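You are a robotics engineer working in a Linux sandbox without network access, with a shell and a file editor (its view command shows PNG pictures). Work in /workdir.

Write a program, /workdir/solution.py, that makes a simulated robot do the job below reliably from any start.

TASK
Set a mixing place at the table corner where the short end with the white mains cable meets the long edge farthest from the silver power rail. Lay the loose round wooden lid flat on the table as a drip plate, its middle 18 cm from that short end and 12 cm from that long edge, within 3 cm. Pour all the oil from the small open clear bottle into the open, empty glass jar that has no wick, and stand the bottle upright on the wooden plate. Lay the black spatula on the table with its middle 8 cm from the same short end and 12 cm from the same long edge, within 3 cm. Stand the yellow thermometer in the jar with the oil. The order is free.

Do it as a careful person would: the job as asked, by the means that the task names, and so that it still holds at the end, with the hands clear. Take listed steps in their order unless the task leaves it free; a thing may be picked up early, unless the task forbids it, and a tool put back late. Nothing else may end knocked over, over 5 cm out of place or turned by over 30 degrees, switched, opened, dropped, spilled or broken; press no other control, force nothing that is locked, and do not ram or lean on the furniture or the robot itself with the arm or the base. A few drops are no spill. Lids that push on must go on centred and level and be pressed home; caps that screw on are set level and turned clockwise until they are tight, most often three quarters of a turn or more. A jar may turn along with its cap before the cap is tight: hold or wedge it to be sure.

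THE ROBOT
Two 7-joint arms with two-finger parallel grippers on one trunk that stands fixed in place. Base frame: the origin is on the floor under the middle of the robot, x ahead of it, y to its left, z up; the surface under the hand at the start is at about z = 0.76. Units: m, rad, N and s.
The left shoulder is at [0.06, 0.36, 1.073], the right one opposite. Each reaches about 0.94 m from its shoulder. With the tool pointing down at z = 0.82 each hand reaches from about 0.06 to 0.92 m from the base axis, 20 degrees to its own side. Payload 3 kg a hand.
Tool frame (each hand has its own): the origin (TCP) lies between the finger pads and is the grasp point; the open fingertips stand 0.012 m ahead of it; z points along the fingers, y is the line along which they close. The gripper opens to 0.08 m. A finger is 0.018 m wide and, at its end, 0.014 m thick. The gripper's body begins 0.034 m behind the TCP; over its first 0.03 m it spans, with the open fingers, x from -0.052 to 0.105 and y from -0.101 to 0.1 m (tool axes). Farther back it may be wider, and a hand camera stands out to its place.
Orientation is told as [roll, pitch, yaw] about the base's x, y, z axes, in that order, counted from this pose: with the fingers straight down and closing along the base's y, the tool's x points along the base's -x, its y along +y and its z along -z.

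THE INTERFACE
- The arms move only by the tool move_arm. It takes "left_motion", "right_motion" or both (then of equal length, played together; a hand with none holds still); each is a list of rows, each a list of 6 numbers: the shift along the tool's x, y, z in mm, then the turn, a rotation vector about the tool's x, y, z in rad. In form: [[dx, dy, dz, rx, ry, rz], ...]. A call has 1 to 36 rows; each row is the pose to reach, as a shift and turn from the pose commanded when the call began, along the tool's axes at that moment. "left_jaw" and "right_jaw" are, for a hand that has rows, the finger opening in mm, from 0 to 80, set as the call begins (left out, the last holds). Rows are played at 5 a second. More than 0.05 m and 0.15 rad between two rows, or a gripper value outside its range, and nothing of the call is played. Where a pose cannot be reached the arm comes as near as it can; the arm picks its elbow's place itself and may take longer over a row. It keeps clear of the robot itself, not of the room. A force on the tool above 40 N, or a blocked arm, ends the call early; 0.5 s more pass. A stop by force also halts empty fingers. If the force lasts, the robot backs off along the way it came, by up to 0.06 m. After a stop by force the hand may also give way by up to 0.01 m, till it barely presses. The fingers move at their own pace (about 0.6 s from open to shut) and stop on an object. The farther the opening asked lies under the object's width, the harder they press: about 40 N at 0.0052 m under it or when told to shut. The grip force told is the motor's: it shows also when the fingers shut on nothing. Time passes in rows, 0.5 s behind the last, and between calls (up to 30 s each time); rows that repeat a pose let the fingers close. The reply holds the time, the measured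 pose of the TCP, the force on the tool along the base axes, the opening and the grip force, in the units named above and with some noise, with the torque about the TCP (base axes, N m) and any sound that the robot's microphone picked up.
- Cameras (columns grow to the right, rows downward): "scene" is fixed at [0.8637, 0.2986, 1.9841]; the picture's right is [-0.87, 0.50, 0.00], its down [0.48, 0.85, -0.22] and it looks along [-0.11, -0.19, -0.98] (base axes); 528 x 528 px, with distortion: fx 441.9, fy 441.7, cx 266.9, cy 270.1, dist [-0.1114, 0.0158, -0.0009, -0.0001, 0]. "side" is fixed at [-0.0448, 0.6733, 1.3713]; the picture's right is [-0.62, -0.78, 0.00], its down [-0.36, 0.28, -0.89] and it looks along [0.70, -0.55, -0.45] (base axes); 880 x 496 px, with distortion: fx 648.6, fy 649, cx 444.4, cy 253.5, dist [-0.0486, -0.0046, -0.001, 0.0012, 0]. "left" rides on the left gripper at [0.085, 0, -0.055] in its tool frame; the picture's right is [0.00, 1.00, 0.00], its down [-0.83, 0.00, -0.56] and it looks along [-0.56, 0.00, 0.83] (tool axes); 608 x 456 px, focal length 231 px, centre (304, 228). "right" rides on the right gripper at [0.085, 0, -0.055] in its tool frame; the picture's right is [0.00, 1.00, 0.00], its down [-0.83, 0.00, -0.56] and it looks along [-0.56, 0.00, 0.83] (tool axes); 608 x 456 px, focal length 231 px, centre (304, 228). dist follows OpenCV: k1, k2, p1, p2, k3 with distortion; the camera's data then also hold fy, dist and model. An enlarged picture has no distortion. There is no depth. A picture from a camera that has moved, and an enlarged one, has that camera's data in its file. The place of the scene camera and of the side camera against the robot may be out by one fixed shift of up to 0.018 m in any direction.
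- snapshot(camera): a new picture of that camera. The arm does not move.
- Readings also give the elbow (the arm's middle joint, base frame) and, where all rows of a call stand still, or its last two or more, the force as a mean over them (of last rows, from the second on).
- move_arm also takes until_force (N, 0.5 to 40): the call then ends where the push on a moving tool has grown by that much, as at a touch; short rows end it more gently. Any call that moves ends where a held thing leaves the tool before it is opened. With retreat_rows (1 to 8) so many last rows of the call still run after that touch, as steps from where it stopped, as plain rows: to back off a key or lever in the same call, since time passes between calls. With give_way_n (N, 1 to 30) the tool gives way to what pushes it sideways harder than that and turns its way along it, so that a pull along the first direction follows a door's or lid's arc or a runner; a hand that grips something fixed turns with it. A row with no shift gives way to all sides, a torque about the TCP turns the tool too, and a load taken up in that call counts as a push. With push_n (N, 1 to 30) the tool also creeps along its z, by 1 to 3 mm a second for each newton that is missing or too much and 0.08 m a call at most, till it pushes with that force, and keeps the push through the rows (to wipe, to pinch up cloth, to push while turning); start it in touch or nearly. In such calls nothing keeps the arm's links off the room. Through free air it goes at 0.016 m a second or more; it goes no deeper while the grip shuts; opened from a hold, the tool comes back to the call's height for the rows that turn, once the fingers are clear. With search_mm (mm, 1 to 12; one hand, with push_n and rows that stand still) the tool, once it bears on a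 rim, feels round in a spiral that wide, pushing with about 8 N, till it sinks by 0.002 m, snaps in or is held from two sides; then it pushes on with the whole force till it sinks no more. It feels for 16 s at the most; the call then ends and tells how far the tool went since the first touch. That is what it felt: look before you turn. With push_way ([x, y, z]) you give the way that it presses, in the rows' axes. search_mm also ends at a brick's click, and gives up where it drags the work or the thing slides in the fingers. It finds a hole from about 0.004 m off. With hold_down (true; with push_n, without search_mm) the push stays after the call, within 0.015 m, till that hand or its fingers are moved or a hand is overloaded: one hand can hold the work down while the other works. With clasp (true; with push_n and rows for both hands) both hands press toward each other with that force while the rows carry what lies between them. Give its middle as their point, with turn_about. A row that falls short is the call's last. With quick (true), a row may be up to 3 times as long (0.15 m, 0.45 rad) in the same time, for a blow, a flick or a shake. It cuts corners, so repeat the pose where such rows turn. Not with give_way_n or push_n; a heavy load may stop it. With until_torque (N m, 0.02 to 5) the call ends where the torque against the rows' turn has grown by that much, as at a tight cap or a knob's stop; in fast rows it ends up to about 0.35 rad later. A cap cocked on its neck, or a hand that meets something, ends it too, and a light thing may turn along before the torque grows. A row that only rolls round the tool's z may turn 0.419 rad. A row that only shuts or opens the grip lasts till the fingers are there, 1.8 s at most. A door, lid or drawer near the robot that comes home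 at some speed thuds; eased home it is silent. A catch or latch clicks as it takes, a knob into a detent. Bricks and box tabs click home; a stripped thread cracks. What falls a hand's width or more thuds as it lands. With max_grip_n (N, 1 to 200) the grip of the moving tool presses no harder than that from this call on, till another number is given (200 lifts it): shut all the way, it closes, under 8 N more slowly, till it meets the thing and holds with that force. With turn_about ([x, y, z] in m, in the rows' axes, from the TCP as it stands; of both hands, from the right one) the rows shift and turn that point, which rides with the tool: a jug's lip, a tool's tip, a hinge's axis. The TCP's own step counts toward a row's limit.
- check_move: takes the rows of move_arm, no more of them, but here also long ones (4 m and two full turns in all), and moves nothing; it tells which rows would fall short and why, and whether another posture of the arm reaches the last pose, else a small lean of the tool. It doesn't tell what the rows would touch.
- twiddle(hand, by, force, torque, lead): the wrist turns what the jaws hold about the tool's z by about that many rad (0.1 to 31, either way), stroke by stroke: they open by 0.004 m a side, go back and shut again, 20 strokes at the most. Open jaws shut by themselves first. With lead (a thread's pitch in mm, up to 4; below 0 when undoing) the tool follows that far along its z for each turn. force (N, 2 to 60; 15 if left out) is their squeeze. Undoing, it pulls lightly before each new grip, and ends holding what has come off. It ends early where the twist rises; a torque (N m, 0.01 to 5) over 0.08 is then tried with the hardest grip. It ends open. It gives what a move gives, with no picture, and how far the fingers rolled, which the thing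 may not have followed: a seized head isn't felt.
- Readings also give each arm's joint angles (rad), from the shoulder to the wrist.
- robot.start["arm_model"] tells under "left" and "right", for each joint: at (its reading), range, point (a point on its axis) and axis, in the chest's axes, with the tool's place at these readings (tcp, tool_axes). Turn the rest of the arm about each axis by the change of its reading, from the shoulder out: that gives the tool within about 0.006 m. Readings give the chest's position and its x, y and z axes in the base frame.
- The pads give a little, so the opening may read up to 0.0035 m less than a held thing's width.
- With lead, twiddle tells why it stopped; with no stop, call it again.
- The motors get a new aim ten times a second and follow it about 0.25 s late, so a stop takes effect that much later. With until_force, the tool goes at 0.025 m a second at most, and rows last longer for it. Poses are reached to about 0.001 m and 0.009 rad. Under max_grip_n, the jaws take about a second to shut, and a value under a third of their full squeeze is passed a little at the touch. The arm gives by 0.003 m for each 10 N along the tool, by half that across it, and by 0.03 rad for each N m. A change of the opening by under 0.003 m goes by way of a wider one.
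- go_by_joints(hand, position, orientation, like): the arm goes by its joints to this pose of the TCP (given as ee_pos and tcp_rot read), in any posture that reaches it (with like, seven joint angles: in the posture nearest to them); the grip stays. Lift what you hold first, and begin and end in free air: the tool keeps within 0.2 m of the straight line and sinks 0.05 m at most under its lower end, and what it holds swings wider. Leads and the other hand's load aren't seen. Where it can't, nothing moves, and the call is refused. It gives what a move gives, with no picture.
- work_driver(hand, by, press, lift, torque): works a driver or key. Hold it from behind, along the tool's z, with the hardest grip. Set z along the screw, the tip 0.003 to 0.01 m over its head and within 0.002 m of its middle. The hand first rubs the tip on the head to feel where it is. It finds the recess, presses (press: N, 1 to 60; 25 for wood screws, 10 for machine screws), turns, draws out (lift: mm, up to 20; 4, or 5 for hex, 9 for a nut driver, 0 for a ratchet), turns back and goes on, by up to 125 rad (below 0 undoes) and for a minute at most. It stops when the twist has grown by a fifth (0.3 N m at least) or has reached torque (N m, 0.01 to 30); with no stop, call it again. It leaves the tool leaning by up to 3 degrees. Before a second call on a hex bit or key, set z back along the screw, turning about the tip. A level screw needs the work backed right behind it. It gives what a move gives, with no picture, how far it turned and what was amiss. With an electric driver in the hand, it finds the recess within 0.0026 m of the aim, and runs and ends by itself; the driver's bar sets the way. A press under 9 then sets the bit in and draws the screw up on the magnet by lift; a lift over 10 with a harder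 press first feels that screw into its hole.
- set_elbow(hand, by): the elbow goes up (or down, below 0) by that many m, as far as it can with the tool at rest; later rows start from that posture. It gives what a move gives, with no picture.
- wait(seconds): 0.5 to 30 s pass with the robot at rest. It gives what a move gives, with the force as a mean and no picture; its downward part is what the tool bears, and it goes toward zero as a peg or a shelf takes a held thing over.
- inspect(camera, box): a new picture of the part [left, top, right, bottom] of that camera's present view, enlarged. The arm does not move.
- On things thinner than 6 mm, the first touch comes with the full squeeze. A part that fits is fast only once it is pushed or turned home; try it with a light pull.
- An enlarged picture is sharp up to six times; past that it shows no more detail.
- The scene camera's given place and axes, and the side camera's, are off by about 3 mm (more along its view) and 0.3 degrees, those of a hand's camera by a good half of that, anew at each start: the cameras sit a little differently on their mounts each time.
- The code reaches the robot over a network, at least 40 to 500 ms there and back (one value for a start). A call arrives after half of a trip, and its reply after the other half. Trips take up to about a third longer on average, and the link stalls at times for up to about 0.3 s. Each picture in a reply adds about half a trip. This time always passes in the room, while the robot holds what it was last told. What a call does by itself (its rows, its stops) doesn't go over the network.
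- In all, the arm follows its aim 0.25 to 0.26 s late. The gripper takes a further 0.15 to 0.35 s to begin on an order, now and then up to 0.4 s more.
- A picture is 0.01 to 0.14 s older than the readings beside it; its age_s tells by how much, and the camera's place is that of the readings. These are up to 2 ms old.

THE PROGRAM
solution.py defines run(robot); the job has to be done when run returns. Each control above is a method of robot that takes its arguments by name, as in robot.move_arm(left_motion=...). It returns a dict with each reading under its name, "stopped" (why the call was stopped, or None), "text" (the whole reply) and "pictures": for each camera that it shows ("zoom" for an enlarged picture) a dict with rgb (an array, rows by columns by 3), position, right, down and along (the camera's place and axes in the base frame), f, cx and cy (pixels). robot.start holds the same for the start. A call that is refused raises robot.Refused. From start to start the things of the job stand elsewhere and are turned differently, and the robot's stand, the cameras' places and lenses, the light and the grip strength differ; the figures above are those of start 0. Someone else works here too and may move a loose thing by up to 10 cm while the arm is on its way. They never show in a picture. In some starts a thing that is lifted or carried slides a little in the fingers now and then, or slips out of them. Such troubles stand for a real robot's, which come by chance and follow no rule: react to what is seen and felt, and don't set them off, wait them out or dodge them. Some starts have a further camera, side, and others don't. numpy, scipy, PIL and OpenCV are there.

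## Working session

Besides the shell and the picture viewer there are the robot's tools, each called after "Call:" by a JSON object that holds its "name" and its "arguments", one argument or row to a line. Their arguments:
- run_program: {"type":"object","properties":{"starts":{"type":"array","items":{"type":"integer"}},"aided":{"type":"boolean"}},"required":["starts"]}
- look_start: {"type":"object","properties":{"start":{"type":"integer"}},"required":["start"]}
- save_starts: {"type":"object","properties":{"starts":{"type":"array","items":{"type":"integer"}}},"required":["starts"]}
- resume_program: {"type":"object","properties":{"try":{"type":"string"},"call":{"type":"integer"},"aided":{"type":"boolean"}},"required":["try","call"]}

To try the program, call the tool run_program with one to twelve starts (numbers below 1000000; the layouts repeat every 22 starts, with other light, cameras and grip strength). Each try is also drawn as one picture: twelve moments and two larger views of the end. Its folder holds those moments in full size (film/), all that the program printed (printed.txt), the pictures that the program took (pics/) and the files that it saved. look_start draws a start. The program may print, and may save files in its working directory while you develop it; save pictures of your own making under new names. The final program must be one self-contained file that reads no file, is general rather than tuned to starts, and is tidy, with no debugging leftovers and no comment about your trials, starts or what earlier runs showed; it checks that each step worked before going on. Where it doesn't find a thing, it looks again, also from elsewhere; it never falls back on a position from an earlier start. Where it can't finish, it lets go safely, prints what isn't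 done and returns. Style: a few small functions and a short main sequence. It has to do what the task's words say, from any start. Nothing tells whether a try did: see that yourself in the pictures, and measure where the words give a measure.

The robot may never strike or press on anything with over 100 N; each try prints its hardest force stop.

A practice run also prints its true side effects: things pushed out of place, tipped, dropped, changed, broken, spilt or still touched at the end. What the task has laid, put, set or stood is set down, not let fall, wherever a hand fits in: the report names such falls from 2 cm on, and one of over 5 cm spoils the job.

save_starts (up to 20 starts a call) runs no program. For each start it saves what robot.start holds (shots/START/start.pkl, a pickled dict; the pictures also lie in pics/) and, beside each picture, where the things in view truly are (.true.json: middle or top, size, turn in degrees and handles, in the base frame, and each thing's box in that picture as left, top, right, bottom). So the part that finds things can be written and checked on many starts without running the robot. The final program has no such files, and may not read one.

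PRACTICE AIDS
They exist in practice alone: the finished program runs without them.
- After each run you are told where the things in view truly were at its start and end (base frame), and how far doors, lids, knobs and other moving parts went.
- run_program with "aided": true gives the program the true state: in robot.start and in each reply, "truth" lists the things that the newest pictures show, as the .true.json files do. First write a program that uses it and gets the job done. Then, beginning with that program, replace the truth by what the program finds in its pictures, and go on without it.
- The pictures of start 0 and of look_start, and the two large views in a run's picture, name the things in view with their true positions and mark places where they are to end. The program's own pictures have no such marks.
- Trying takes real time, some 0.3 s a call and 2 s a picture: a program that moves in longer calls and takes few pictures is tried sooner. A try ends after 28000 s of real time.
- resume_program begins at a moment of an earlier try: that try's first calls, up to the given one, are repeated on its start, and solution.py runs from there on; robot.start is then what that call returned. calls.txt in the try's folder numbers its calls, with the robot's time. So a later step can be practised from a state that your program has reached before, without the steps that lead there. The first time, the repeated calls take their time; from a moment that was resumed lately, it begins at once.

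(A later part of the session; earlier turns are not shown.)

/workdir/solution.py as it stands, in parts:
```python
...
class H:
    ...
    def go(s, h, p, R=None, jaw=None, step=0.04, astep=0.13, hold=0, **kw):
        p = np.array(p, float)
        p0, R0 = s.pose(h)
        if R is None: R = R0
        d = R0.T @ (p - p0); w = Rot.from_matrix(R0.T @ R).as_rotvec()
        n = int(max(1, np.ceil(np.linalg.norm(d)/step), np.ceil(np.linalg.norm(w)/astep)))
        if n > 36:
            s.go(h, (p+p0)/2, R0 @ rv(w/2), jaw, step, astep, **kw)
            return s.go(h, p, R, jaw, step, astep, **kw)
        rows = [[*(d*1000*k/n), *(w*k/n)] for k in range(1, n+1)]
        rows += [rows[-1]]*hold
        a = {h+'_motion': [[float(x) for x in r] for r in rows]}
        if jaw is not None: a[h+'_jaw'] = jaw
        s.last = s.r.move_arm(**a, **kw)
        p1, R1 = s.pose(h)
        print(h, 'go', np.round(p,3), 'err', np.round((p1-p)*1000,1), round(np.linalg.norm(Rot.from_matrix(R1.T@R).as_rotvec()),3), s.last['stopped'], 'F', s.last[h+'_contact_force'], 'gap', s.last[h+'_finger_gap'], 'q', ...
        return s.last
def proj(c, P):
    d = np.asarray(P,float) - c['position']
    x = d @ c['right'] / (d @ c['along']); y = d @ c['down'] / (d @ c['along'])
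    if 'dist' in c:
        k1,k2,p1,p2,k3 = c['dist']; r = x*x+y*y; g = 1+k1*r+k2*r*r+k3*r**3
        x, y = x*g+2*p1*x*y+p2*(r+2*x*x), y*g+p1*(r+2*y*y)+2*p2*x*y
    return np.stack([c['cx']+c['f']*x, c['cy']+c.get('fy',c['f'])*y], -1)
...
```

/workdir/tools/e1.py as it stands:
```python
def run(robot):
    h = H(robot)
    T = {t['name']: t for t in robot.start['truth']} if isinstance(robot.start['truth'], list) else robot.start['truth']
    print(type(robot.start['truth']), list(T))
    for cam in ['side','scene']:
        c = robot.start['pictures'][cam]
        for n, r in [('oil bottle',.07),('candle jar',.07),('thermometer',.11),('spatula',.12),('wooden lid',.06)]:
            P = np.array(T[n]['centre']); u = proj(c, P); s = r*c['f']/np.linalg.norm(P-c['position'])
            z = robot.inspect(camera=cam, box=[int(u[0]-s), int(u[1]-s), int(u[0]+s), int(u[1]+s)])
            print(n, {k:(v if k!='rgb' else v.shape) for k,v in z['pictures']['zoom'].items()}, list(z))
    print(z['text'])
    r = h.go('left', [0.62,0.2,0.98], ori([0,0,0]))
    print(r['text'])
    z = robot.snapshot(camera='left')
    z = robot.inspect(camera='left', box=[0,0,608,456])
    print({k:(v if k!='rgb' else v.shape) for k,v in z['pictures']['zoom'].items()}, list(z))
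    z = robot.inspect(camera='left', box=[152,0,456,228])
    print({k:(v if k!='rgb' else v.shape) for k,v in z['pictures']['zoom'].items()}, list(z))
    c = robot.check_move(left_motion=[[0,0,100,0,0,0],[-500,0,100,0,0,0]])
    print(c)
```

View /workdir/view/a.png

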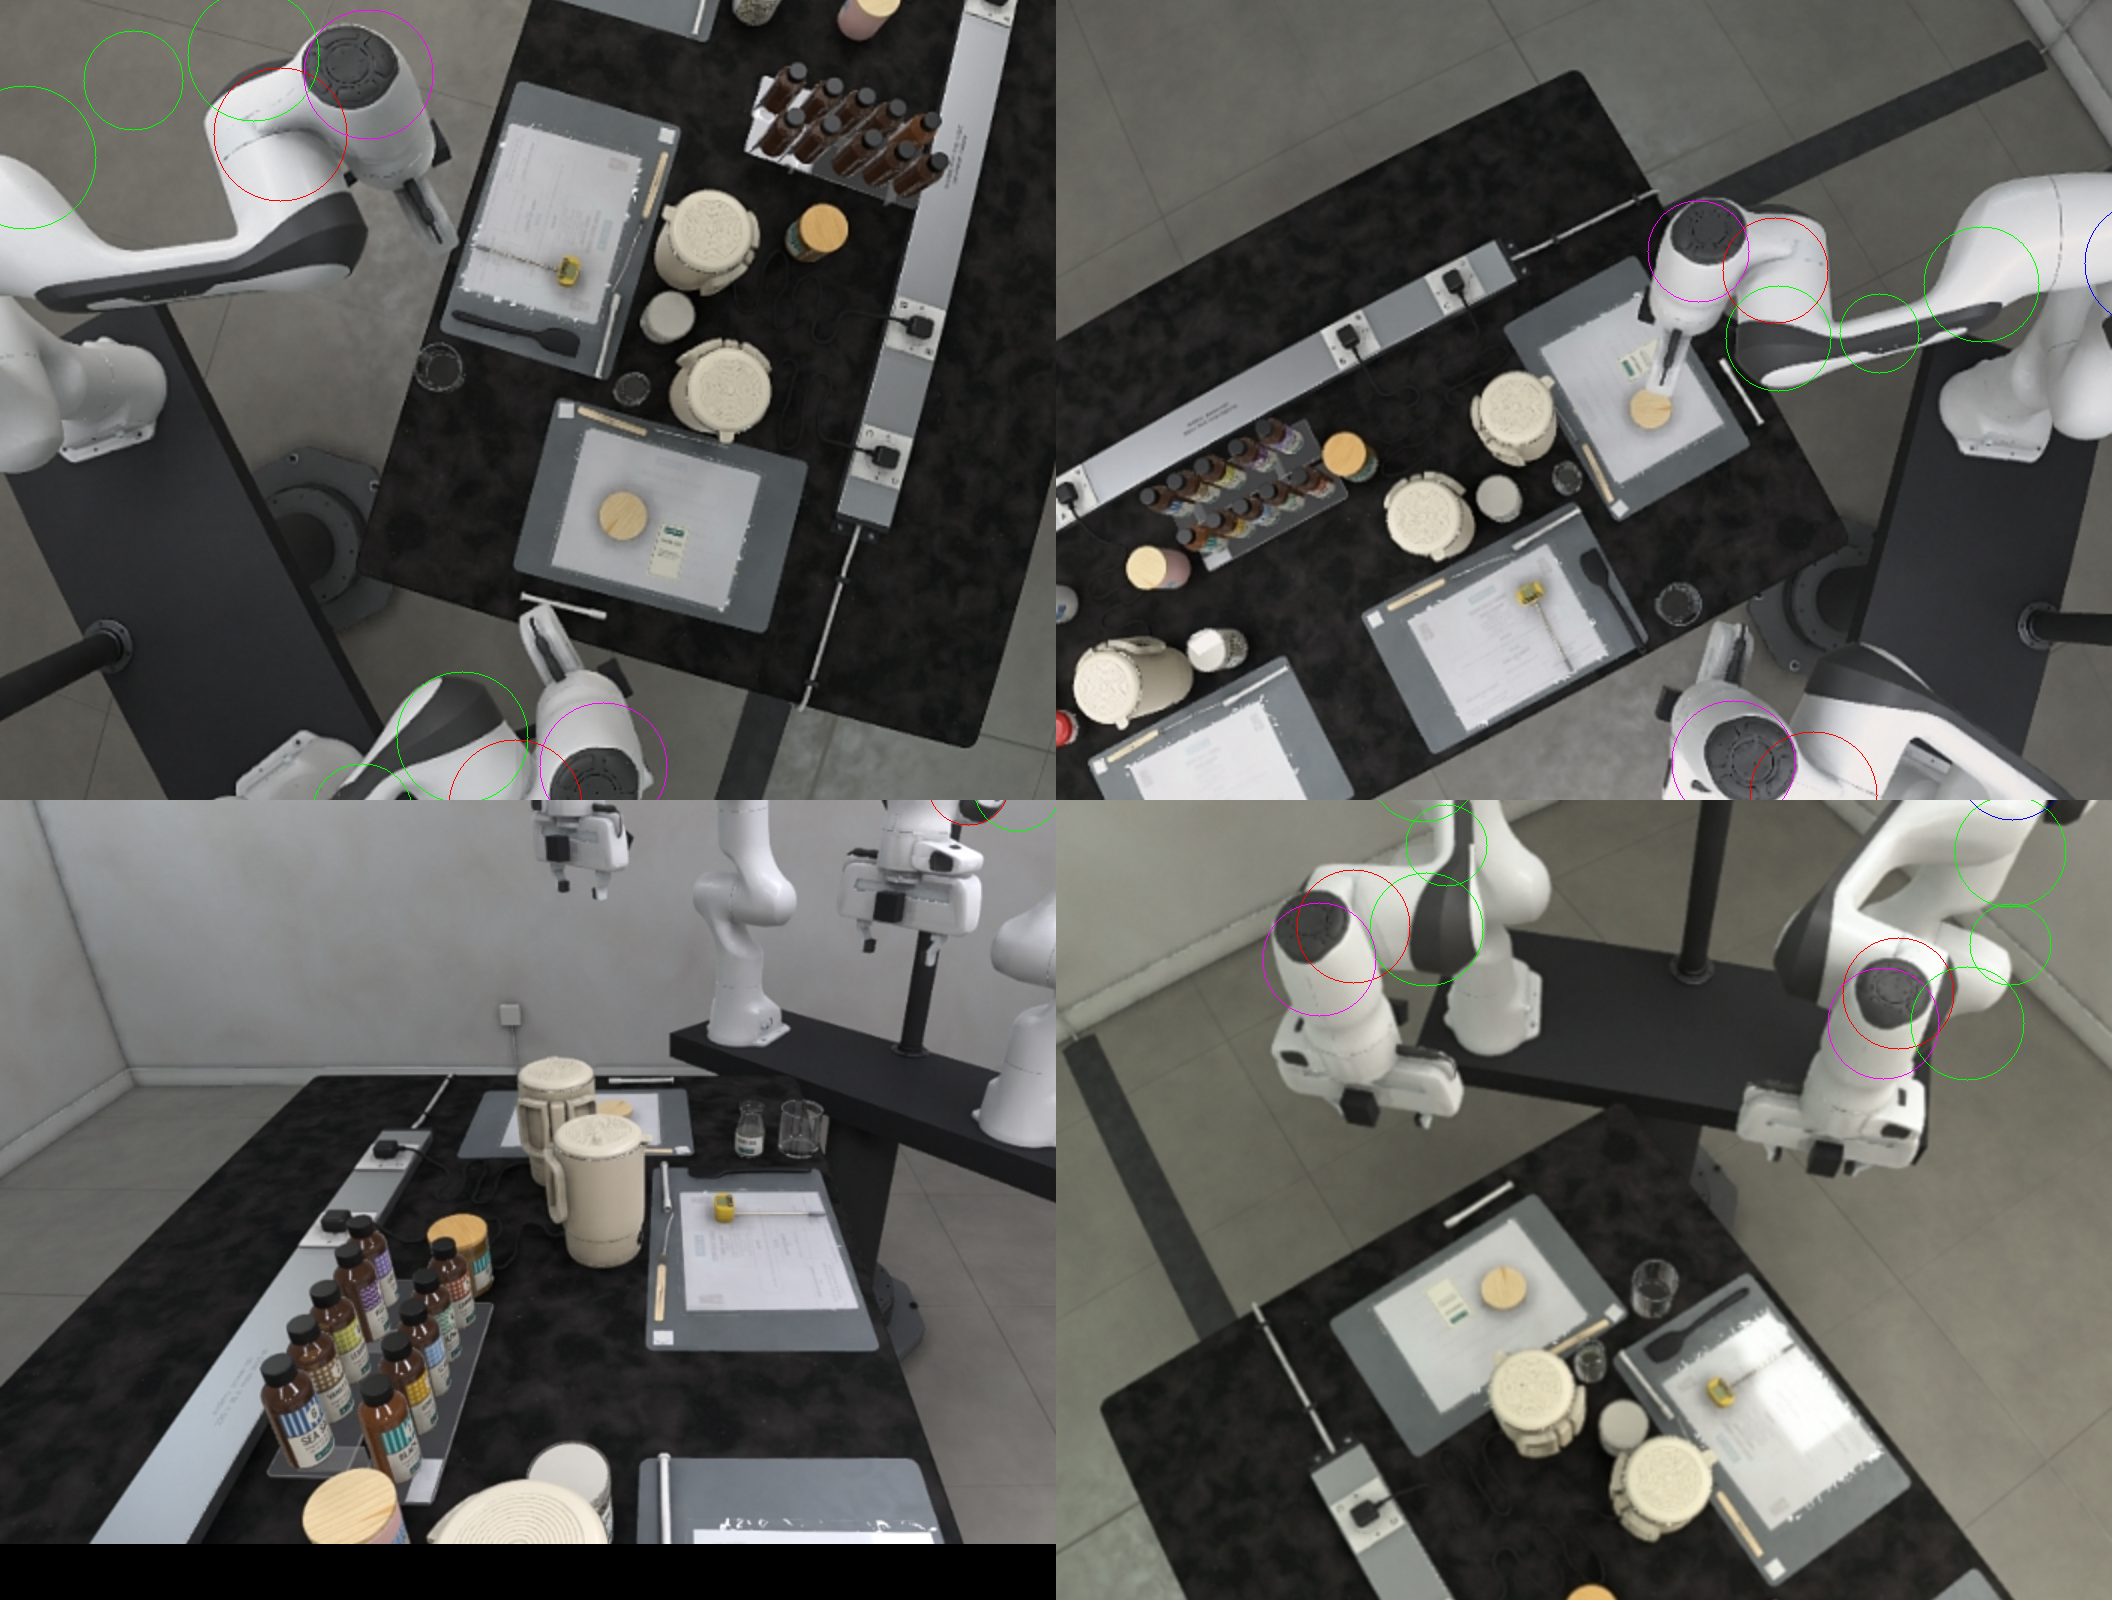

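```bash
cd /workdir; mkdir -p src; cat > src/a_head.py <<'E'
"""Set a mixing place: drip plate, spatula, oil poured into the jar, thermometer stood in it.

A tool pose is (x, y, z, yaw, pitch) in the base frame; the fingers always close level.
With a positive pitch the fingers lean towards the side of the hand camera.
"""
import itertools

import cv2
import numpy as np
from scipy.spatial.transform import Rotation

TABLE = 0.76
HANDS = ("left", "right")
DOWN = np.diag([-1.0, 1.0, -1.0])
UP = np.array([0.0, 0.0, 1.0, 0.0, 0.0])
deg = np.radians


class Trouble(Exception):
    """A step did not work as planned."""


E
cat > src/b_motion.py <<'E'
# ---------------------------------------------------------------- geometry

def rotation(pose):
    """Tool axes (as columns) of one pose or an array of poses."""
    pose = np.asarray(pose, float)
    angles = pose[..., [4, 3]].reshape(-1, 2)
    return (Rotation.from_euler("yz", angles).as_matrix() @ DOWN).reshape(*pose.shape[:-1], 3, 3)


def heading(angle):
    return np.stack([np.cos(angle), np.sin(angle), np.zeros_like(angle)], -1)


def tool_pose(point, yaw, pitch, in_tool=(0, 0, 0)):
    """The pose that brings the tool-frame point `in_tool` to `point`."""
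    pose = np.array([*point, yaw, pitch], float)
    pose[:3] -= rotation(pose) @ np.asarray(in_tool, float)
    return pose


def backed(pose, distance):
    """The pose drawn back along the fingers."""
    return tool_pose(pose[:3], pose[3], pose[4], (0, 0, distance))


def raised(pose, z):
    return pose + UP * max(0.0, z - pose[2])


def to_tool(pose, points):
    return (np.asarray(points) - pose[:3]) @ rotation(pose)


def sweep(keys, step, turn):
    """Poses along straight lines through the key poses (last axis but one)."""
    keys = np.asarray(keys, float)
    poses = []
    for k in range(1, keys.shape[-2]):
        start, change = keys[..., k - 1, :], keys[..., k, :] - keys[..., k - 1, :]
        count = int(np.ceil(max(np.linalg.norm(change[..., :3], axis=-1).max() / step,
                                np.linalg.norm(change[..., 3:], axis=-1).max() / turn, 1)))
        poses += [start + change * i / count for i in range(1, count + 1)]
    return np.stack(poses, -2)


def box_points(low, high):
    """Points on the faces of a box, at most 2.5 cm apart."""
    axes = [np.linspace(a, b, int(np.ceil(abs(b - a) / 0.025)) + 1) for a, b in zip(low, high)]
    grid = np.array(list(itertools.product(*axes)))
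    return grid[(np.isclose(grid, low) | np.isclose(grid, high)).any(1)]


def ring_points(centre, radius, z):
    return np.array([*centre[:2], z]) + radius * heading(deg(np.arange(0, 360, 30)))


BODY = np.vstack([box_points((-0.022, -0.101, -0.060), (0.022, 0.101, -0.034)),
                  box_points((-0.029, -0.101, -0.105), (0.029, 0.101, -0.080)),
                  box_points((-0.052, -0.025, -0.083), (-0.030, 0.025, -0.046)),
                  box_points((0.035, -0.008, -0.090), (0.060, 0.008, -0.065)),
                  box_points((0.062, -0.018, -0.080), (0.108, 0.018, -0.034)),
                  box_points((0.020, -0.080, -0.140), (0.068, 0.080, -0.115))])


def finger_points(gap):
    finger = np.vstack([box_points((-0.009, gap / 2, -0.007), (0.009, gap / 2 + 0.014, 0.012)),
                        box_points((-0.010, gap / 2 + 0.01, -0.034), (0.010, gap / 2 + 0.026, -0.02))])
    return np.vstack([finger, finger * [1, -1, 1]])


def clearance(points, obstacles):
    """Distance of each point from the nearest upright cylinder (x, y, radius, top)."""
    nearest = np.full(points.shape[:-1], np.inf)
    for x, y, radius, top in obstacles:
        beside = np.hypot(points[..., 0] - x, points[..., 1] - y) - radius
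        above = points[..., 2] - top
        both = (beside > 0) & (above > 0)
        nearest = np.minimum(nearest, np.where(both, np.hypot(beside, above), np.maximum(beside, above)))
    return nearest


# ---------------------------------------------------------------- arms

class Arm:
    """One arm: its model for planning and the calls that move it."""

    def __init__(self, robot, name, readings):
        self.robot, self.name, self.readings = robot, name, readings
        model = robot.start["arm_model"][name]
        chest = np.array(robot.start["chest position"])
        self.side = 1 if name == "left" else -1
        self.zero, self.limits = np.array(model["at"]), np.array(model["range"])
        self.points, self.axes = np.array(model["point"]) + chest, np.array(model["axis"])
        self.tcp, self.tool_axes = np.array(model["tcp"]) + chest, np.array(model["tool_axes"]).T
        self.yaw = self.read("tcp_rot")[2]

    def read(self, what):
        return np.array(self.readings[f"{self.name}_{what}"])

    @property
    def pose(self):
        _, pitch, yaw = self.read("tcp_rot")
        return np.array([*self.read("ee_pos"), self.yaw + np.angle(np.exp(1j * (yaw - self.yaw))), pitch])

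    def yaws(self, point, step=15):
        """The tool yaws over `point` that the last joint allows."""
        bearing = np.arctan2(*(point[:2] - self.points[0, :2])[::-1])
        return bearing - self.side * deg(np.arange(-135, 226, step))

    def kinematics(self, joints):
        """Joint points, joint axes, TCP and tool axes for an array of postures."""
        turn, shift = np.eye(3)[None], np.zeros((len(joints), 3))
        points, axes = [], []
        for point, axis, angle in zip(self.points, self.axes, (joints - self.zero).T):
            points.append(turn @ point + shift)
            turn = turn @ Rotation.from_rotvec(np.outer(angle, axis)).as_matrix()
            shift = points[-1] - turn @ point
            axes.append(turn @ axis)
        return np.stack(points, 1), np.stack(axes, 1), turn @ self.tcp + shift, turn @ self.tool_axes

    def follow(self, paths):
        """Per pose of each path: the room left in the joints, and the middles of the wrist's parts."""
        joints = np.tile(self.read("joint angles"), (len(paths), 1))
        room, wrists = [], []
        for goal in paths.transpose(1, 0, 2):
            goal_axes = rotation(goal)
            for _ in range(4):
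                points, axes, tcp, tool = self.kinematics(joints)
                twist = Rotation.from_matrix(goal_axes @ tool.transpose(0, 2, 1)).as_rotvec()
                miss = np.hstack([goal[:, :3] - tcp, 0.3 * twist])
                jacobian = np.concatenate([np.cross(axes, tcp[:, None] - points), 0.3 * axes], 2)
                inverse = jacobian @ np.linalg.inv(jacobian.transpose(0, 2, 1) @ jacobian + 2e-4 * np.eye(6))
                drift = -0.05 * joints * [0, 0, 1, 0, 0, 0, 0]
                rest = miss - np.einsum("nji,nj->ni", jacobian, drift)
                joints = joints + np.clip(drift + np.einsum("nji,ni->nj", inverse, rest), -0.4, 0.4)
                joints = np.clip(joints, *self.limits.T)
            free = np.minimum(joints - self.limits[:, 0], self.limits[:, 1] - joints).min(1)
            free = np.minimum(free, joints[:, 3] - 0.55)
            room.append(np.where(np.linalg.norm(miss, axis=1) < 0.004, free, 0.0))
            wrist, forearm = points[:, 5], points[:, 3] - points[:, 5]
            bulge = -self.side * 0.075 * axes[:, 5]
            wrists.append(np.stack([wrist, wrist + bulge, wrist + bulge + 0.25 * forearm, wrist + 0.5 * forearm,
                                    *(tcp - back * tool[:, :, 2] for back in (0.14, 0.19, 0.24))], 1))
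        return np.stack(room, 1), np.stack(wrists, 1)

    def costs(self, routes, obstacles, gap, load=None, judged_from=0):
        """How cramped each route of key poses is; infinite where it collides or is out of reach."""
        routes = np.array([[self.pose, *route] for route in routes])
        paths = sweep(routes, 0.045, 0.25)
        first = sweep(routes[:, :judged_from + 1], 0.045, 0.25).shape[1] - 1 if judged_from else 0
        room, wrists = self.follow(paths)
        room, wrists, paths = room[:, first:].min(1), wrists[:, first:], paths[:, first:]
        carried = finger_points(gap) if load is None else np.vstack([finger_points(gap), load])
        cost = np.full(len(routes), np.inf)
        for i in np.flatnonzero(room > 0.06):
            turn, shift = rotation(paths[i]).transpose(0, 2, 1), paths[i, :, None, :3]
            body = BODY @ turn + shift
            free = min(clearance(body, obstacles).min(), body[..., 2].min() - TABLE + 0.005,
                       clearance(wrists[i], obstacles).min() - 0.06, wrists[i, ..., 2].min() - TABLE - 0.06,
                       clearance(carried @ turn + shift, obstacles).min() + 0.004)
            if free > 0.004:
                cost[i] = 10 * max(0, 1 - free / 0.03) ** 2 + 8 * max(0, 1 - room[i] / 0.5) ** 2
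        return cost + 0.15 * np.abs(np.diff(routes[..., 3], axis=1)).sum(1)

    def rows(self, poses):
        """The poses as shifts and turns from the present pose, in the tool's axes."""
        tool = Rotation.from_euler("xyz", self.read("tcp_rot")).as_matrix() @ DOWN
        shifts = (poses[:, :3] - self.read("ee_pos")) @ tool * 1000
        return np.hstack([shifts, Rotation.from_matrix(tool.T @ rotation(poses)).as_rotvec()]).tolist()

    def reaches(self, route):
        """Whether the robot itself finds the whole route within reach."""
        poses = sweep([self.pose, *route], 1.0, 1.0)
        return "fall short" not in self.robot.check_move(**{self.name + "_motion": self.rows(poses)})["text"]

    def move(self, route, step=0.04, turn=0.13, jaw=None, **options):
        """Go through the key poses. Returns why the robot stopped early, or None."""
        poses = sweep([self.pose, *route], step, turn)
        poses = np.vstack([poses, poses[-1:]])
        if jaw is not None:
            options[self.name + "_jaw"] = 1000 * jaw
        for part in np.array_split(poses, int(np.ceil(len(poses) / min(36, 3.0 / turn)))):
            reply = self.robot.move_arm(**{self.name + "_motion": self.rows(part)}, **options)
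            self.readings.update(reply)
            near = np.linalg.norm(part[:, :3] - self.read("ee_pos"), axis=1) + 0.1 * np.abs(
                np.angle(np.exp(1j * (part[:, 3] - self.read("tcp_rot")[2]))))
            self.yaw = part[near.argmin(), 3]
            if reply["stopped"]:
                return reply["stopped"]
        return None

    def go(self, route, **options):
        """Go through the key poses in free air; raises Trouble unless the last one is reached."""
        stopped = self.move(route, **options)
        miss = self.pose - route[-1]
        if stopped or np.linalg.norm(miss[:3]) > 0.006 or np.abs(miss[3:]).max() > 0.06:
            raise Trouble(f"the {self.name} hand did not get there ({stopped or 'out of reach'})")

    def grip(self, gap, force=200):
        """Set the fingers and return the opening that they reach."""
        self.readings.update(self.robot.move_arm(**{
            self.name + "_motion": [[0] * 6] * 5, self.name + "_jaw": 1000 * gap, "max_grip_n": force}))
        return float(self.read("finger_gap"))


E
cat > src/d_job0.py <<'E'
SAFE = TABLE + 0.27
SIZE = {"lid": (0.037, 0.019), "jar": (0.036, 0.079), "bottle": (0.0245, 0.091), "thermometer": (0.028, 0.028)}
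NAMES = {"lid": "wooden lid", "jar": "candle jar", "bottle": "oil bottle", "thermometer": "thermometer", "spatula": "spatula"}
MODE = "body"

class World:
    def __init__(s, robot):
        s.robot = robot; s.readings = dict(robot.start); s.things = {}
        s.arms = [Arm(robot, h, s.readings) for h in HANDS]
        T = {t['name']: t for t in robot.start['truth']}
        t = T['class table']; a = deg(t['yaw']) + np.pi
        s.u = heading(a); s.v = heading(a - np.pi / 2)
        s.corner = np.array([*t['top'][:2], TABLE]) - 0.99 * s.u - 0.341 * s.v
        s.fixed = [(*s.at(.417, .45)[:2], .08, TABLE + .187), (*s.at(.63, .358)[:2], .08, TABLE + .187), (*s.at(.518, .356)[:2], .036, TABLE + .088)]
        s.see()
    def at(s, u, v): return s.corner + u * s.u + v * s.v
    def see(s, name=None):
        for n, full in NAMES.items():
            t = s.robot.known[full]
            p = np.array([*t['centre'][:2], TABLE]); a = deg(t.get('yaw', 0))
            if n == 'thermometer':
                a = a - np.pi / 2      # towards the tip
                p = p - 0.069 * heading(a)
            s.things[n] = (p, a)
        return s.things.get(name)
    def obstacles(s, *without):
        return s.fixed + [(*s.things[n][0][:2], r, TABLE + h + (0.017 if n == 'bottle' and s.plated else 0)) for n, (r, h) in SIZE.items() if n not in without]
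    plated = False

def park(arm):
    home = np.array([0.42, 0.5 * arm.side, TABLE + 0.36, 0, 0])
    arm.go([raised(arm.pose, SAFE), home], jaw=0.08)

def choose(options):
    """options: (cost, arm, route, extra)"""
    options = sorted([o for o in options if np.isfinite(o[0])], key=lambda o: o[0])
    for o in options[:8]:
        if o[1].reaches(o[2]):
            print('  chose', round(o[0], 2), o[1].name, np.round(o[2][-1], 3), 'of', len(options))
            return o
        print('  rejected', round(o[0], 2), o[1].name, np.round(o[2][-1], 3))
    raise Trouble('no way')

def approach(arm, grasp):
    near = backed(grasp, 0.06)
    return [raised(arm.pose, SAFE), raised(near, SAFE), near, grasp]

def carry(start, end, height):
    return [start + UP * height, end + UP * height, end]

def pick(w, name, grasps, gap, onward):
    """grasps(arm) -> list of (pose, penalty); onward(arm, pose) -> cost"""
    options = []
    for arm in w.arms:
        G = grasps(arm)
        routes = [approach(arm, g) for g, _ in G]
        cost = arm.costs(routes, w.obstacles(name), gap) + [p for _, p in G]
        for i in np.argsort(cost)[:40]:
            if np.isfinite(cost[i]):
                options.append((cost[i] + onward(arm, routes[i][-1]), arm, routes[i]))
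    _, arm, route = choose(options)
    for other in w.arms:
        if other is not arm: park(other)
    before = w.see(name)[0]
    arm.go(route[:2], jaw=gap)
    w.robot.shot(arm, before, 0.13)
    arm.go(route[2:3])
    w.robot.shot(arm, before, 0.06)
    if np.linalg.norm(w.see(name)[0] - before) > 0.002:
        print('MOVED', name, w.see(name)[0] - before)
        arm.go([raised(arm.pose, SAFE)])
        return pick(w, name, grasps, gap, onward)
    print('stop', arm.move(route[3:], step=0.005, until_force=6))
    print('gap', arm.grip(0), arm.read('grip_force'))
    return arm

def set_down(arm, route, gap):
    arm.go([*route[:-1], route[-1] + UP * 0.008], step=0.025, turn=0.1)
    print('touch', arm.move([route[-1] - UP * 0.012], step=0.0015, until_force=3), arm.pose[2] - route[-1][2], arm.read('contact_force'))
    arm.grip(gap)
    away = backed(arm.pose, 0.06)
    arm.go([away], step=0.015)
    arm.go([raised(away, SAFE)])

def place_routes(arm, grasp, anchor, goal, yaws, heights=(0.025, 0.06, 0.11)):
    held = to_tool(grasp, anchor)
    R = []
    for y in yaws:
        end = tool_pose(goal, y, grasp[4], held)
        R += [(carry(grasp, end, h), 10 * h) for h in heights]
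    return R

def best_place(w, arm, name, R, gap, load, ahead=False):
    if ahead:
        routes = [[raised(arm.pose, SAFE), raised(r[-1], SAFE), r[-1], backed(r[-1], 0.06)] for r, _ in R]
        return arm.costs(routes, w.obstacles(name), gap, None, judged_from=2).min()
    cost = arm.costs([r + [backed(r[-1], 0.06)] for r, _ in R], w.obstacles(name), gap, None) + arm.costs([r for r, _ in R], w.obstacles(name), gap, load) + [p for _, p in R]
    return choose([(c, arm, r) for c, (r, _) in zip(cost, R)])[2]

def cached(f):
    memo = {}
    def g(arm, grasp):
        key = (arm.name, *np.round(f.key(grasp), 3))
        if key not in memo: memo[key] = f(arm, grasp)
        return memo[key]
    return g

def do_lid(w):
    goal = w.at(0.18, 0.12)
    def grasps(arm):
        p = w.see('lid')[0]
        return [(tool_pose(p + [0, 0, 0.018], y, deg(t)), abs(t) / 10) for y in arm.yaws(p) for t in (0, -15, 15)]
    def onward(arm, g):
        return best_place(w, arm, 'lid', place_routes(arm, g, w.things['lid'][0], goal, arm.yaws(goal), [0.03]), 0.08, None, True)
    onward.key = lambda g: g[4:]
    arm = pick(w, 'lid', grasps, 0.08, cached(onward))
    p = w.things['lid'][0]; g = arm.pose
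    R = place_routes(arm, g, p + [0, 0, 0.002], goal, arm.yaws(goal))
    set_down(arm, best_place(w, arm, 'lid', R, 0.08, to_tool(g, ring_points(p, .037, TABLE + .002))), 0.08)
    w.see()

def do_spatula(w):
    goal = w.at(0.08, 0.12); av = np.arctan2(w.v[1], w.v[0])
    def lined(arm, point, a):
        mid = arm.yaws(point).mean()
        return [y for y in a + np.pi * np.arange(-4, 5) if abs(y - mid) < np.pi]
    def grasps(arm):
        p, a = w.see('spatula')
        return [(tool_pose(p + s * heading(a) - (0.0035 - 0.035 * s) * heading(a + np.pi / 2) + [0, 0, 0.015 + abs(t) * 0.00008], y, deg(t)), abs(t) / 15 + 25 * abs(s - 0.01))
                for s in (0.015, -0.01, -0.035, -0.06) for y in lined(arm, p, a) for t in (0, -15, 15, -30, 30)]
    def onward(arm, g):
        p, a = w.things['spatula']
        return best_place(w, arm, 'spatula', place_routes(arm, g, p, goal, lined(arm, goal, av), [0.03]), 0.03, None, True)
    arm = pick(w, 'spatula', grasps, 0.04, onward)
    p, a = w.things['spatula']; g = arm.pose
    R = place_routes(arm, g, p + [0, 0, 0.001], goal, lined(arm, goal, av), (0.025, 0.06, 0.11, 0.13))
    load = to_tool(g, [p + s * heading(a) + d * heading(a + np.pi / 2) for s in np.linspace(-.104, .104, 9) for d in (-.02, .02)])
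    set_down(arm, best_place(w, arm, 'spatula', R, 0.03, load), 0.03)
    w.see()

POUR = [(0, -0.065, 0.040), (30, -0.035, 0.040), (55, -0.012, 0.028), (70, -0.010, 0.018), (90, -0.008, 0.014), (110, -0.004, 0.014), (128, 0.0, 0.014)]
def pour_route(jar, lip, yaw, pitch, lift):
    return [tool_pose(jar - out * heading(yaw) + [0, 0, 0.079 + up + lift], yaw, pitch - deg(t), lip) for t, out, up in POUR]

def do_bottle(w):
    def lip_of(g, p): return to_tool(g, p - 0.0205 * heading(g[3]) + [0, 0, 0.091])
    def load_of(g, p): return to_tool(g, np.vstack([ring_points(p, r, TABLE + z) for r, z in ((.0245, 0), (.0245, .023), (.0245, .046), (.0195, .068), (.0205, .091))]))
    def grasps(arm):
        p = w.see('bottle')[0]
        if MODE == 'body':
            return [(tool_pose(p + [0, 0, 0.038], y, deg(t), (0, 0, 0.003)), abs(t - 62) / 10) for y in arm.yaws(p) for t in (60, 66, 72)]
        return [(tool_pose(p + [0, 0, 0.074], y, deg(t), (0, 0, 0.002)), abs(t - 62) / 10) for y in arm.yaws(p) for t in (52, 62, 72)]
    def pours(arm, g, p):
        jar = w.things['jar'][0]
        return [(pour_route(jar, lip_of(g, p), y, g[4], lift), 150 * lift) for y in arm.yaws(jar) for lift in (0, 0.01)]
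    def onward(arm, g):
        p = w.things['bottle'][0]; goal = w.things['lid'][0] + [0, 0, 0.017]
        R = pours(arm, g, p)
        a = (arm.costs([[raised(arm.pose, SAFE), raised(r[0], SAFE)] + r for r, _ in R], w.obstacles('bottle'), 0.05, load_of(g, p), judged_from=2) + [c for _, c in R]).min()
        b = best_place(w, arm, 'bottle', place_routes(arm, g, p, goal, arm.yaws(goal), [0.03]), 0.08, None, True)
        print('   onward', arm.name, round(g[4], 2), round(a, 2), round(b, 2))
        return a + b
    onward.key = lambda g: g[4:]
    arm = pick(w, 'bottle', grasps, 0.08, cached(onward))
    p = w.things['bottle'][0]; g = arm.pose; load = load_of(g, p)
    w.robot.shot(arm, p + [0, 0, .05], 0.06)
    R = [([g + UP * h, raised(r[0], g[2] + h)] + r, c + 10 * h) for r, c in pours(arm, g, p) for h in (0.03, 0.11)]
    cost = arm.costs([r for r, _ in R], w.obstacles('bottle'), 0.05, load) + [c for _, c in R]
    route = choose([(c, arm, r) for c, (r, _) in zip(cost, R)])[2]
    arm.go(route[:3], step=0.02, turn=0.09)
    w.robot.shot(arm, w.things['jar'][0] + [0, 0, .05], 0.13)
    jar = w.things['jar'][0]
    if np.linalg.norm(w.see('jar')[0] - jar) > 0.002: print('JAR MOVED'); raise Trouble('jar moved')
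    arm.go(route[3:5], step=0.015, turn=0.08)
    arm.go(route[5:7], step=0.01, turn=0.025)
    w.robot.shot('side', jar + [0, 0, .08], 0.15)
    arm.go(route[7:], step=0.01, turn=0.04)
    w.robot.shot('side', jar + [0, 0, .08], 0.15)
    print(w.robot.wait(seconds=6)[arm.name + '_contact_force'])
    w.robot.shot('side', jar + [0, 0, .08], 0.15)
    w.robot.shot(arm, jar + [0, 0, .08], 0.08)
    arm.go(route[2:-1][::-1], step=0.015, turn=0.08)
    goal = w.see('lid')[0] + [0, 0, 0.017]
    start = arm.pose; held = to_tool(g, p)
    R = [([raised(start, e[2] + h), e + UP * h, e], 10 * h) for e in [tool_pose(goal, y, g[4], held) for y in arm.yaws(goal)] for h in (0.02, 0.09)]
    set_down(arm, best_place(w, arm, 'bottle', R, 0.08, load - 0), 0.08)
    w.plated = True; w.see()

def do_thermometer(w):
    def lined(arm, point, a):
        mid = arm.yaws(point).mean()
        return [y for y in a + np.pi * np.arange(-4, 5) if abs(y - mid) < np.pi]
    def grasps(arm):
        p, a = w.see('thermometer')
        return [(tool_pose(p + [0, 0, 0.018], y, deg(t)), abs(t) / 30) for y in lined(arm, p, a) for t in (0, -15, 15, -30, 30)]
    def stands(arm, g):
        p, a = w.things['thermometer']; jar = w.things['jar'][0]
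        tip = to_tool(g, p + 0.154 * heading(a) + [0, 0, 0.006]); s = np.sign(np.cos(g[3] - a))
        R = []
        for y in arm.yaws(jar):
            d = s * heading(y)
            R.append([tool_pose(jar + o * d + [0, 0, z], y, g[4] + s * deg(90 - lean), tip) for o, z, lean in ((0, .10, 25), (.018, .03, 25), (.027, .014, 30), (.028, .012, 37))])
        return R
    def onward(arm, g):
        return arm.costs([[raised(arm.pose, SAFE)] + r for r in stands(arm, g)], w.obstacles('thermometer'), 0.06, None, judged_from=2).min()
    arm = pick(w, 'thermometer', grasps, 0.07, onward)
    g = arm.pose; p, a = w.things['thermometer']
    load = to_tool(g, [p + s * heading(a) + [0, 0, .006] for s in np.linspace(0, .154, 8)])
    R = [[g + UP * 0.12, r[0]] + r[1:] for r in stands(arm, g)]
    cost = arm.costs(R, w.obstacles('thermometer'), 0.06) + arm.costs(R, w.obstacles('thermometer', 'jar'), 0.06, load)
    route = choose([(c, arm, r) for c, r in zip(cost, R)])[2]
    arm.go(route[:2], step=0.025, turn=0.1)
    jar = w.things['jar'][0]
    w.robot.shot(arm, jar + [0, 0, .08], 0.1)
    print('in', arm.move(route[2:], step=0.004, turn=0.03, until_force=2), arm.pose - route[-1])
    w.robot.shot('side', jar + [0, 0, .08], 0.15)
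    arm.grip(0.06)
    away = backed(arm.pose, 0.06)
    arm.go([away], step=0.015)
    arm.go([raised(away, SAFE)])
    w.robot.wait(seconds=3)
    w.robot.shot('side', jar + [0, 0, .08], 0.15)

def run(robot):
    w = World(Spy(robot))
    for arm in w.arms: park(arm)
    for step in (do_lid, do_spatula, do_bottle, do_thermometer):
        print('==', step.__name__)
        try: step(w)
        except Trouble as e: print('TROUBLE', e); raise
    for arm in w.arms: park(arm)
    w.robot.snapshot(camera='scene')
E
cat > src/spy.py <<'E'
import pickle as _pickle, time as _time
def _proj(c, P):
    d = np.asarray(P,float) - c['position']
    x = d @ c['right'] / (d @ c['along']); y = d @ c['down'] / (d @ c['along'])
    if 'dist' in c:
        k1,k2,p1,p2,k3 = c['dist']; r = x*x+y*y; g = 1+k1*r+k2*r*r+k3*r**3
        x, y = x*g+2*p1*x*y+p2*(r+2*x*x), y*g+p1*(r+2*y*y)+2*p2*x*y
    return np.stack([c['cx']+c['f']*x, c['cy']+c.get('fy',c['f'])*y], -1)
class Spy:
    FIVE = ['wooden lid', 'oil bottle', 'candle jar', 'spatula', 'thermometer']
    def __init__(s, robot):
        s.r = robot; s.start = robot.start; s.Refused = robot.Refused; s.n = 0; s.known = {}; s.last = dict(robot.start)
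        s.log = open('log.txt', 'w'); s.note('start', {}, robot.start)
    def note(s, name, kw, r):
        ch = []
        for t in r.get('truth', []):
            if t['name'] in s.FIVE:
                o = s.known.get(t['name'])
                if o is None or np.abs(np.subtract(o['centre'], t['centre'])).max() > 0.0015 or abs(o.get('tilt', 0) - t.get('tilt', 0)) > 1:
                    ch.append(f"{t['name']} {t['centre']} y{t.get('yaw')} t{t.get('tilt')}")
                s.known[t['name']] = t
        s.last.update({k: v for k, v in r.items() if k.startswith(('left_', 'right_'))})
        hs = [h for h in ('left', 'right') if h + '_motion' in kw]
        line = f"{s.n} t={r.get('t')} {name} " + ' '.join(f'{k}={v}' for k, v in kw.items() if not k.endswith('_motion'))
        if name == 'move_arm':
            for h in hs:
                line += f" {h}[{len(kw[h+'_motion'])}] p{r[h+'_ee_pos']} r{r[h+'_tcp_rot']} F{r[h+'_contact_force']} gap {r[h+'_finger_gap']} g{r[h+'_grip_force']} q{r[h+'_joint angles']}"
        if name == 'check_move': line += ' ' + r['text']
        else:
            extra = [l for l in r.get('text', '').split('\n') if not l.startswith(('left', 'right', 'chest', 't:')) and 'of its own' not in l]
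            if extra: line += ' TEXT ' + '|'.join(extra)
        if r.get('stopped'): line += f" STOPPED {r['stopped']}"
        if ch: line += '\n      TRUTH ' + '; '.join(ch)
        print(line, file=s.log, flush=True)
        if r.get('pictures') and 'truth' in r:
            _pickle.dump({'call': name, 'kw': kw, 'truth': dict(s.known), 'readings': {k: v for k, v in s.last.items() if k.startswith(('left_', 'right_'))}}, open(f'truth_{s.n:03d}.pkl', 'wb'))
    def __getattr__(s, name):
        def call(**kw):
            r = getattr(s.r, name)(**kw); s.n += 1; s.note(name, kw, r); return r
        return call
    def shot(s, cam, P, rad):
        if not isinstance(cam, str):
            R = rotation(cam.pose)
            c = dict(position=cam.pose[:3] + R @ [.085, 0, -.055], right=R[:, 1], down=R @ [-.8267, 0, -.5626], along=R @ [-.5626, 0, .8267], f=230.9, cx=304, cy=228); cam = cam.name; W, H = 608, 456
        else:
            if cam not in s.start['pictures']: return
            c = s.start['pictures'][cam]; H, W = c['rgb'].shape[:2]
        u = _proj(c, P); k = rad * c['f'] / np.linalg.norm(P - c['position'])
        b = [int(np.clip(v, 0, m)) for v, m in zip((u[0] - k, u[1] - k, u[0] + k, u[1] + k), (W, H, W, H))]
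        if b[2] - b[0] > 10 and b[3] - b[1] > 10: s.inspect(camera=cam, box=b)

E
cat src/a_head.py src/b_motion.py src/spy.py src/d_job0.py > solution.py; python3 -c "import solution"
```

```text
(no output)
```

Call:
{"name": "run_program", "arguments": {
  "starts": [0],
  "aided": true
}}

```text
start 0: the program crashed; ended at 124 s after 54 calls; force stops 0; side effects: oil is still touched; picture: runs/006_start0/film.png
truly, at the start (base frame, m): wooden lid middle [0.643, -0.163, 0.771], turned -135.0 degrees; class table top [1.167, 0.417, 0.76], turned -135.0 degrees; oil bottle middle [0.746, 0.004, 0.805], turned -43.0 degrees; candle jar middle [0.47, 0.146, 0.8], turned 145.0 degrees; spatula middle [0.62, 0.166, 0.765], turned -45.0 degrees; thermometer middle [0.701, 0.26, 0.775], turned -135.0 degrees; jar top [0.47, 0.146, 0.77], turned 145.0 degrees; bottle stand middle [1.203, 0.217, 0.78], turned 147.0 degrees; melter lid middle [0.839, -0.065, 0.938], turned -127.0 degrees; laminated menu middle [0.686, -0.194, 0.761], turned -43.0 degrees; laminated guide middle [0.689, -0.195, 0.762], turned -44.0 degrees; work mat middle [0.698, -0.194, 0.76], turned -43.0 degrees; care card middle [0.681, -0.248, 0.762], turned -43.0 degrees; wick tube middle [0.496, -0.243, 0.766], turned -132.0 degrees; melter handle middle [0.848, 0.005, 0.875], turned to 0.0 degrees (shut 0.0, open 132.0); melter heat switch middle [0.812, -0.101, 0.784], turned to -0.0 degrees (shut 0.0, open 14.0)
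truly, at the end (base frame, m): wooden lid middle [0.439, 0.002, 0.768], turned -110.0 degrees; class table top [1.167, 0.417, 0.76], turned -135.0 degrees; oil bottle middle [0.451, 0.062, 0.844], turned 47.0 degrees; candle jar middle [0.47, 0.146, 0.8], turned 145.0 degrees; spatula middle [0.367, -0.071, 0.764], turned -47.0 degrees; thermometer middle [0.701, 0.26, 0.775], turned -135.0 degrees; jar top [0.47, 0.146, 0.77], turned 145.0 degrees; bottle stand middle [1.203, 0.217, 0.78], turned 147.0 degrees; wick sticker middle [0.644, 0.022, 0.762], turned -121.0 degrees; sticker backing middle [0.644, 0.023, 0.761], turned -121.0 degrees; wick holder middle [0.7, -0.027, 0.762], turned -48.0 degrees; wick tube middle [0.496, -0.243, 0.766], turned -132.0 degrees; wick tube middle [0.757, 0.095, 0.767], turned -42.0 degrees; probe cap middle [0.649, 0.312, 0.766], turned -135.0 degrees; laminated menu middle [0.686, -0.194, 0.761], turned -43.0 degrees; laminated guide middle [0.689, -0.195, 0.762], turned -44.0 degrees
truly, parts that move: melter handle turns from 0 (shut) to 132 (open) degrees: 0 at the start, 0 to 0 on the way, 0 at the end; melter heat switch turns from 0 (shut) to 14 (open) degrees: -0 at the start, -0 to -0 on the way, -0 at the end; power button slides from 0 (shut) to 1 (open) mm: -0 at the start, -0 to -0 on the way, -0 at the end; unit button slides from 0 (shut) to 1 (open) mm: -0 at the start, -0 to -0 on the way, -0 at the end; melter handle turns from 0 (shut) to 132 (open) degrees: 0 at the start, 0 to 0 on the way, 0 at the end; melter handle turns from 0 (shut) to 132 (open) degrees: 0 at the start, 0 to 0 on the way, 0 at the end
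== do_lid
  chose 0.08 right [ 0.643 -0.163  0.778  0.064  0.   ] of 80
stop None
gap 0.0724 39.8
  chose 0.38 right [ 0.438  0.001  0.776  0.5   -0.003] of 66
touch stopped in row 8 (right hand): the force on the tool changed by as much as was asked; the commanded pose now lies on the row's line, as far along as the tool got 9.999999999998899e-05 [ 0.2 -0.2  0.7]
== do_spatula
  chose 1.02 left [ 0.61   0.17   0.775 -0.785  0.   ] of 32
stop None
gap 0.0111 40.0
  chose 1.23 left [ 0.358 -0.067  0.775 -0.785 -0.002] of 5
touch stopped in row 8 (left hand): the force on the tool changed by as much as was asked; the commanded pose now lies on the row's line, as far along as the tool got 9.999999999998899e-05 [-0.3  0.4 -0.1]
== do_bottle
   onward left 1.15 3.54 0.14
   onward left 1.05 7.04 0.12
   onward left 1.26 2.76 0.35
   onward right 1.15 3.8 0.11
   onward right 1.05 7.3 0.13
   onward right 1.26 3.01 0.29
  rejected 7.06 right [0.744 0.005 0.799 2.582 1.152]
  rejected 7.09 right [0.743 0.005 0.799 2.844 1.152]
  chose 8.84 left [ 0.743  0.005  0.799 -3.358  1.152] of 13
stop None
gap 0.0482 40.2
  chose 6.27 left [ 0.464  0.121  0.914 -1.79  -1.08 ] of 24
[0.1, 0.7, -0.6]
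TROUBLE no way
Traceback (most recent call last):
  File "solution.py", line 507, in run
    try: step(w)
         ~~~~^^^
  File "solution.py", line 464, in do_bottle
    set_down(arm, best_place(w, arm, 'bottle', R, 0.08, load - 0), 0.08)
                  ~~~~~~~~~~^^^^^^^^^^^^^^^^^^^^^^^^^^^^^^^^^^^^^
  File "solution.py", line 376, in best_place
    return choose([(c, arm, r) for c, (r, _) in zip(cost, R)])[2]
           ~~~~~~^^^^^^^^^^^^^^^^^^^^^^^^^^^^^^^^^^^^^^^^^^^^^
  File "solution.py", line 320, in choose
    raise Trouble('no way')
<run_path>.Trouble: no way
```

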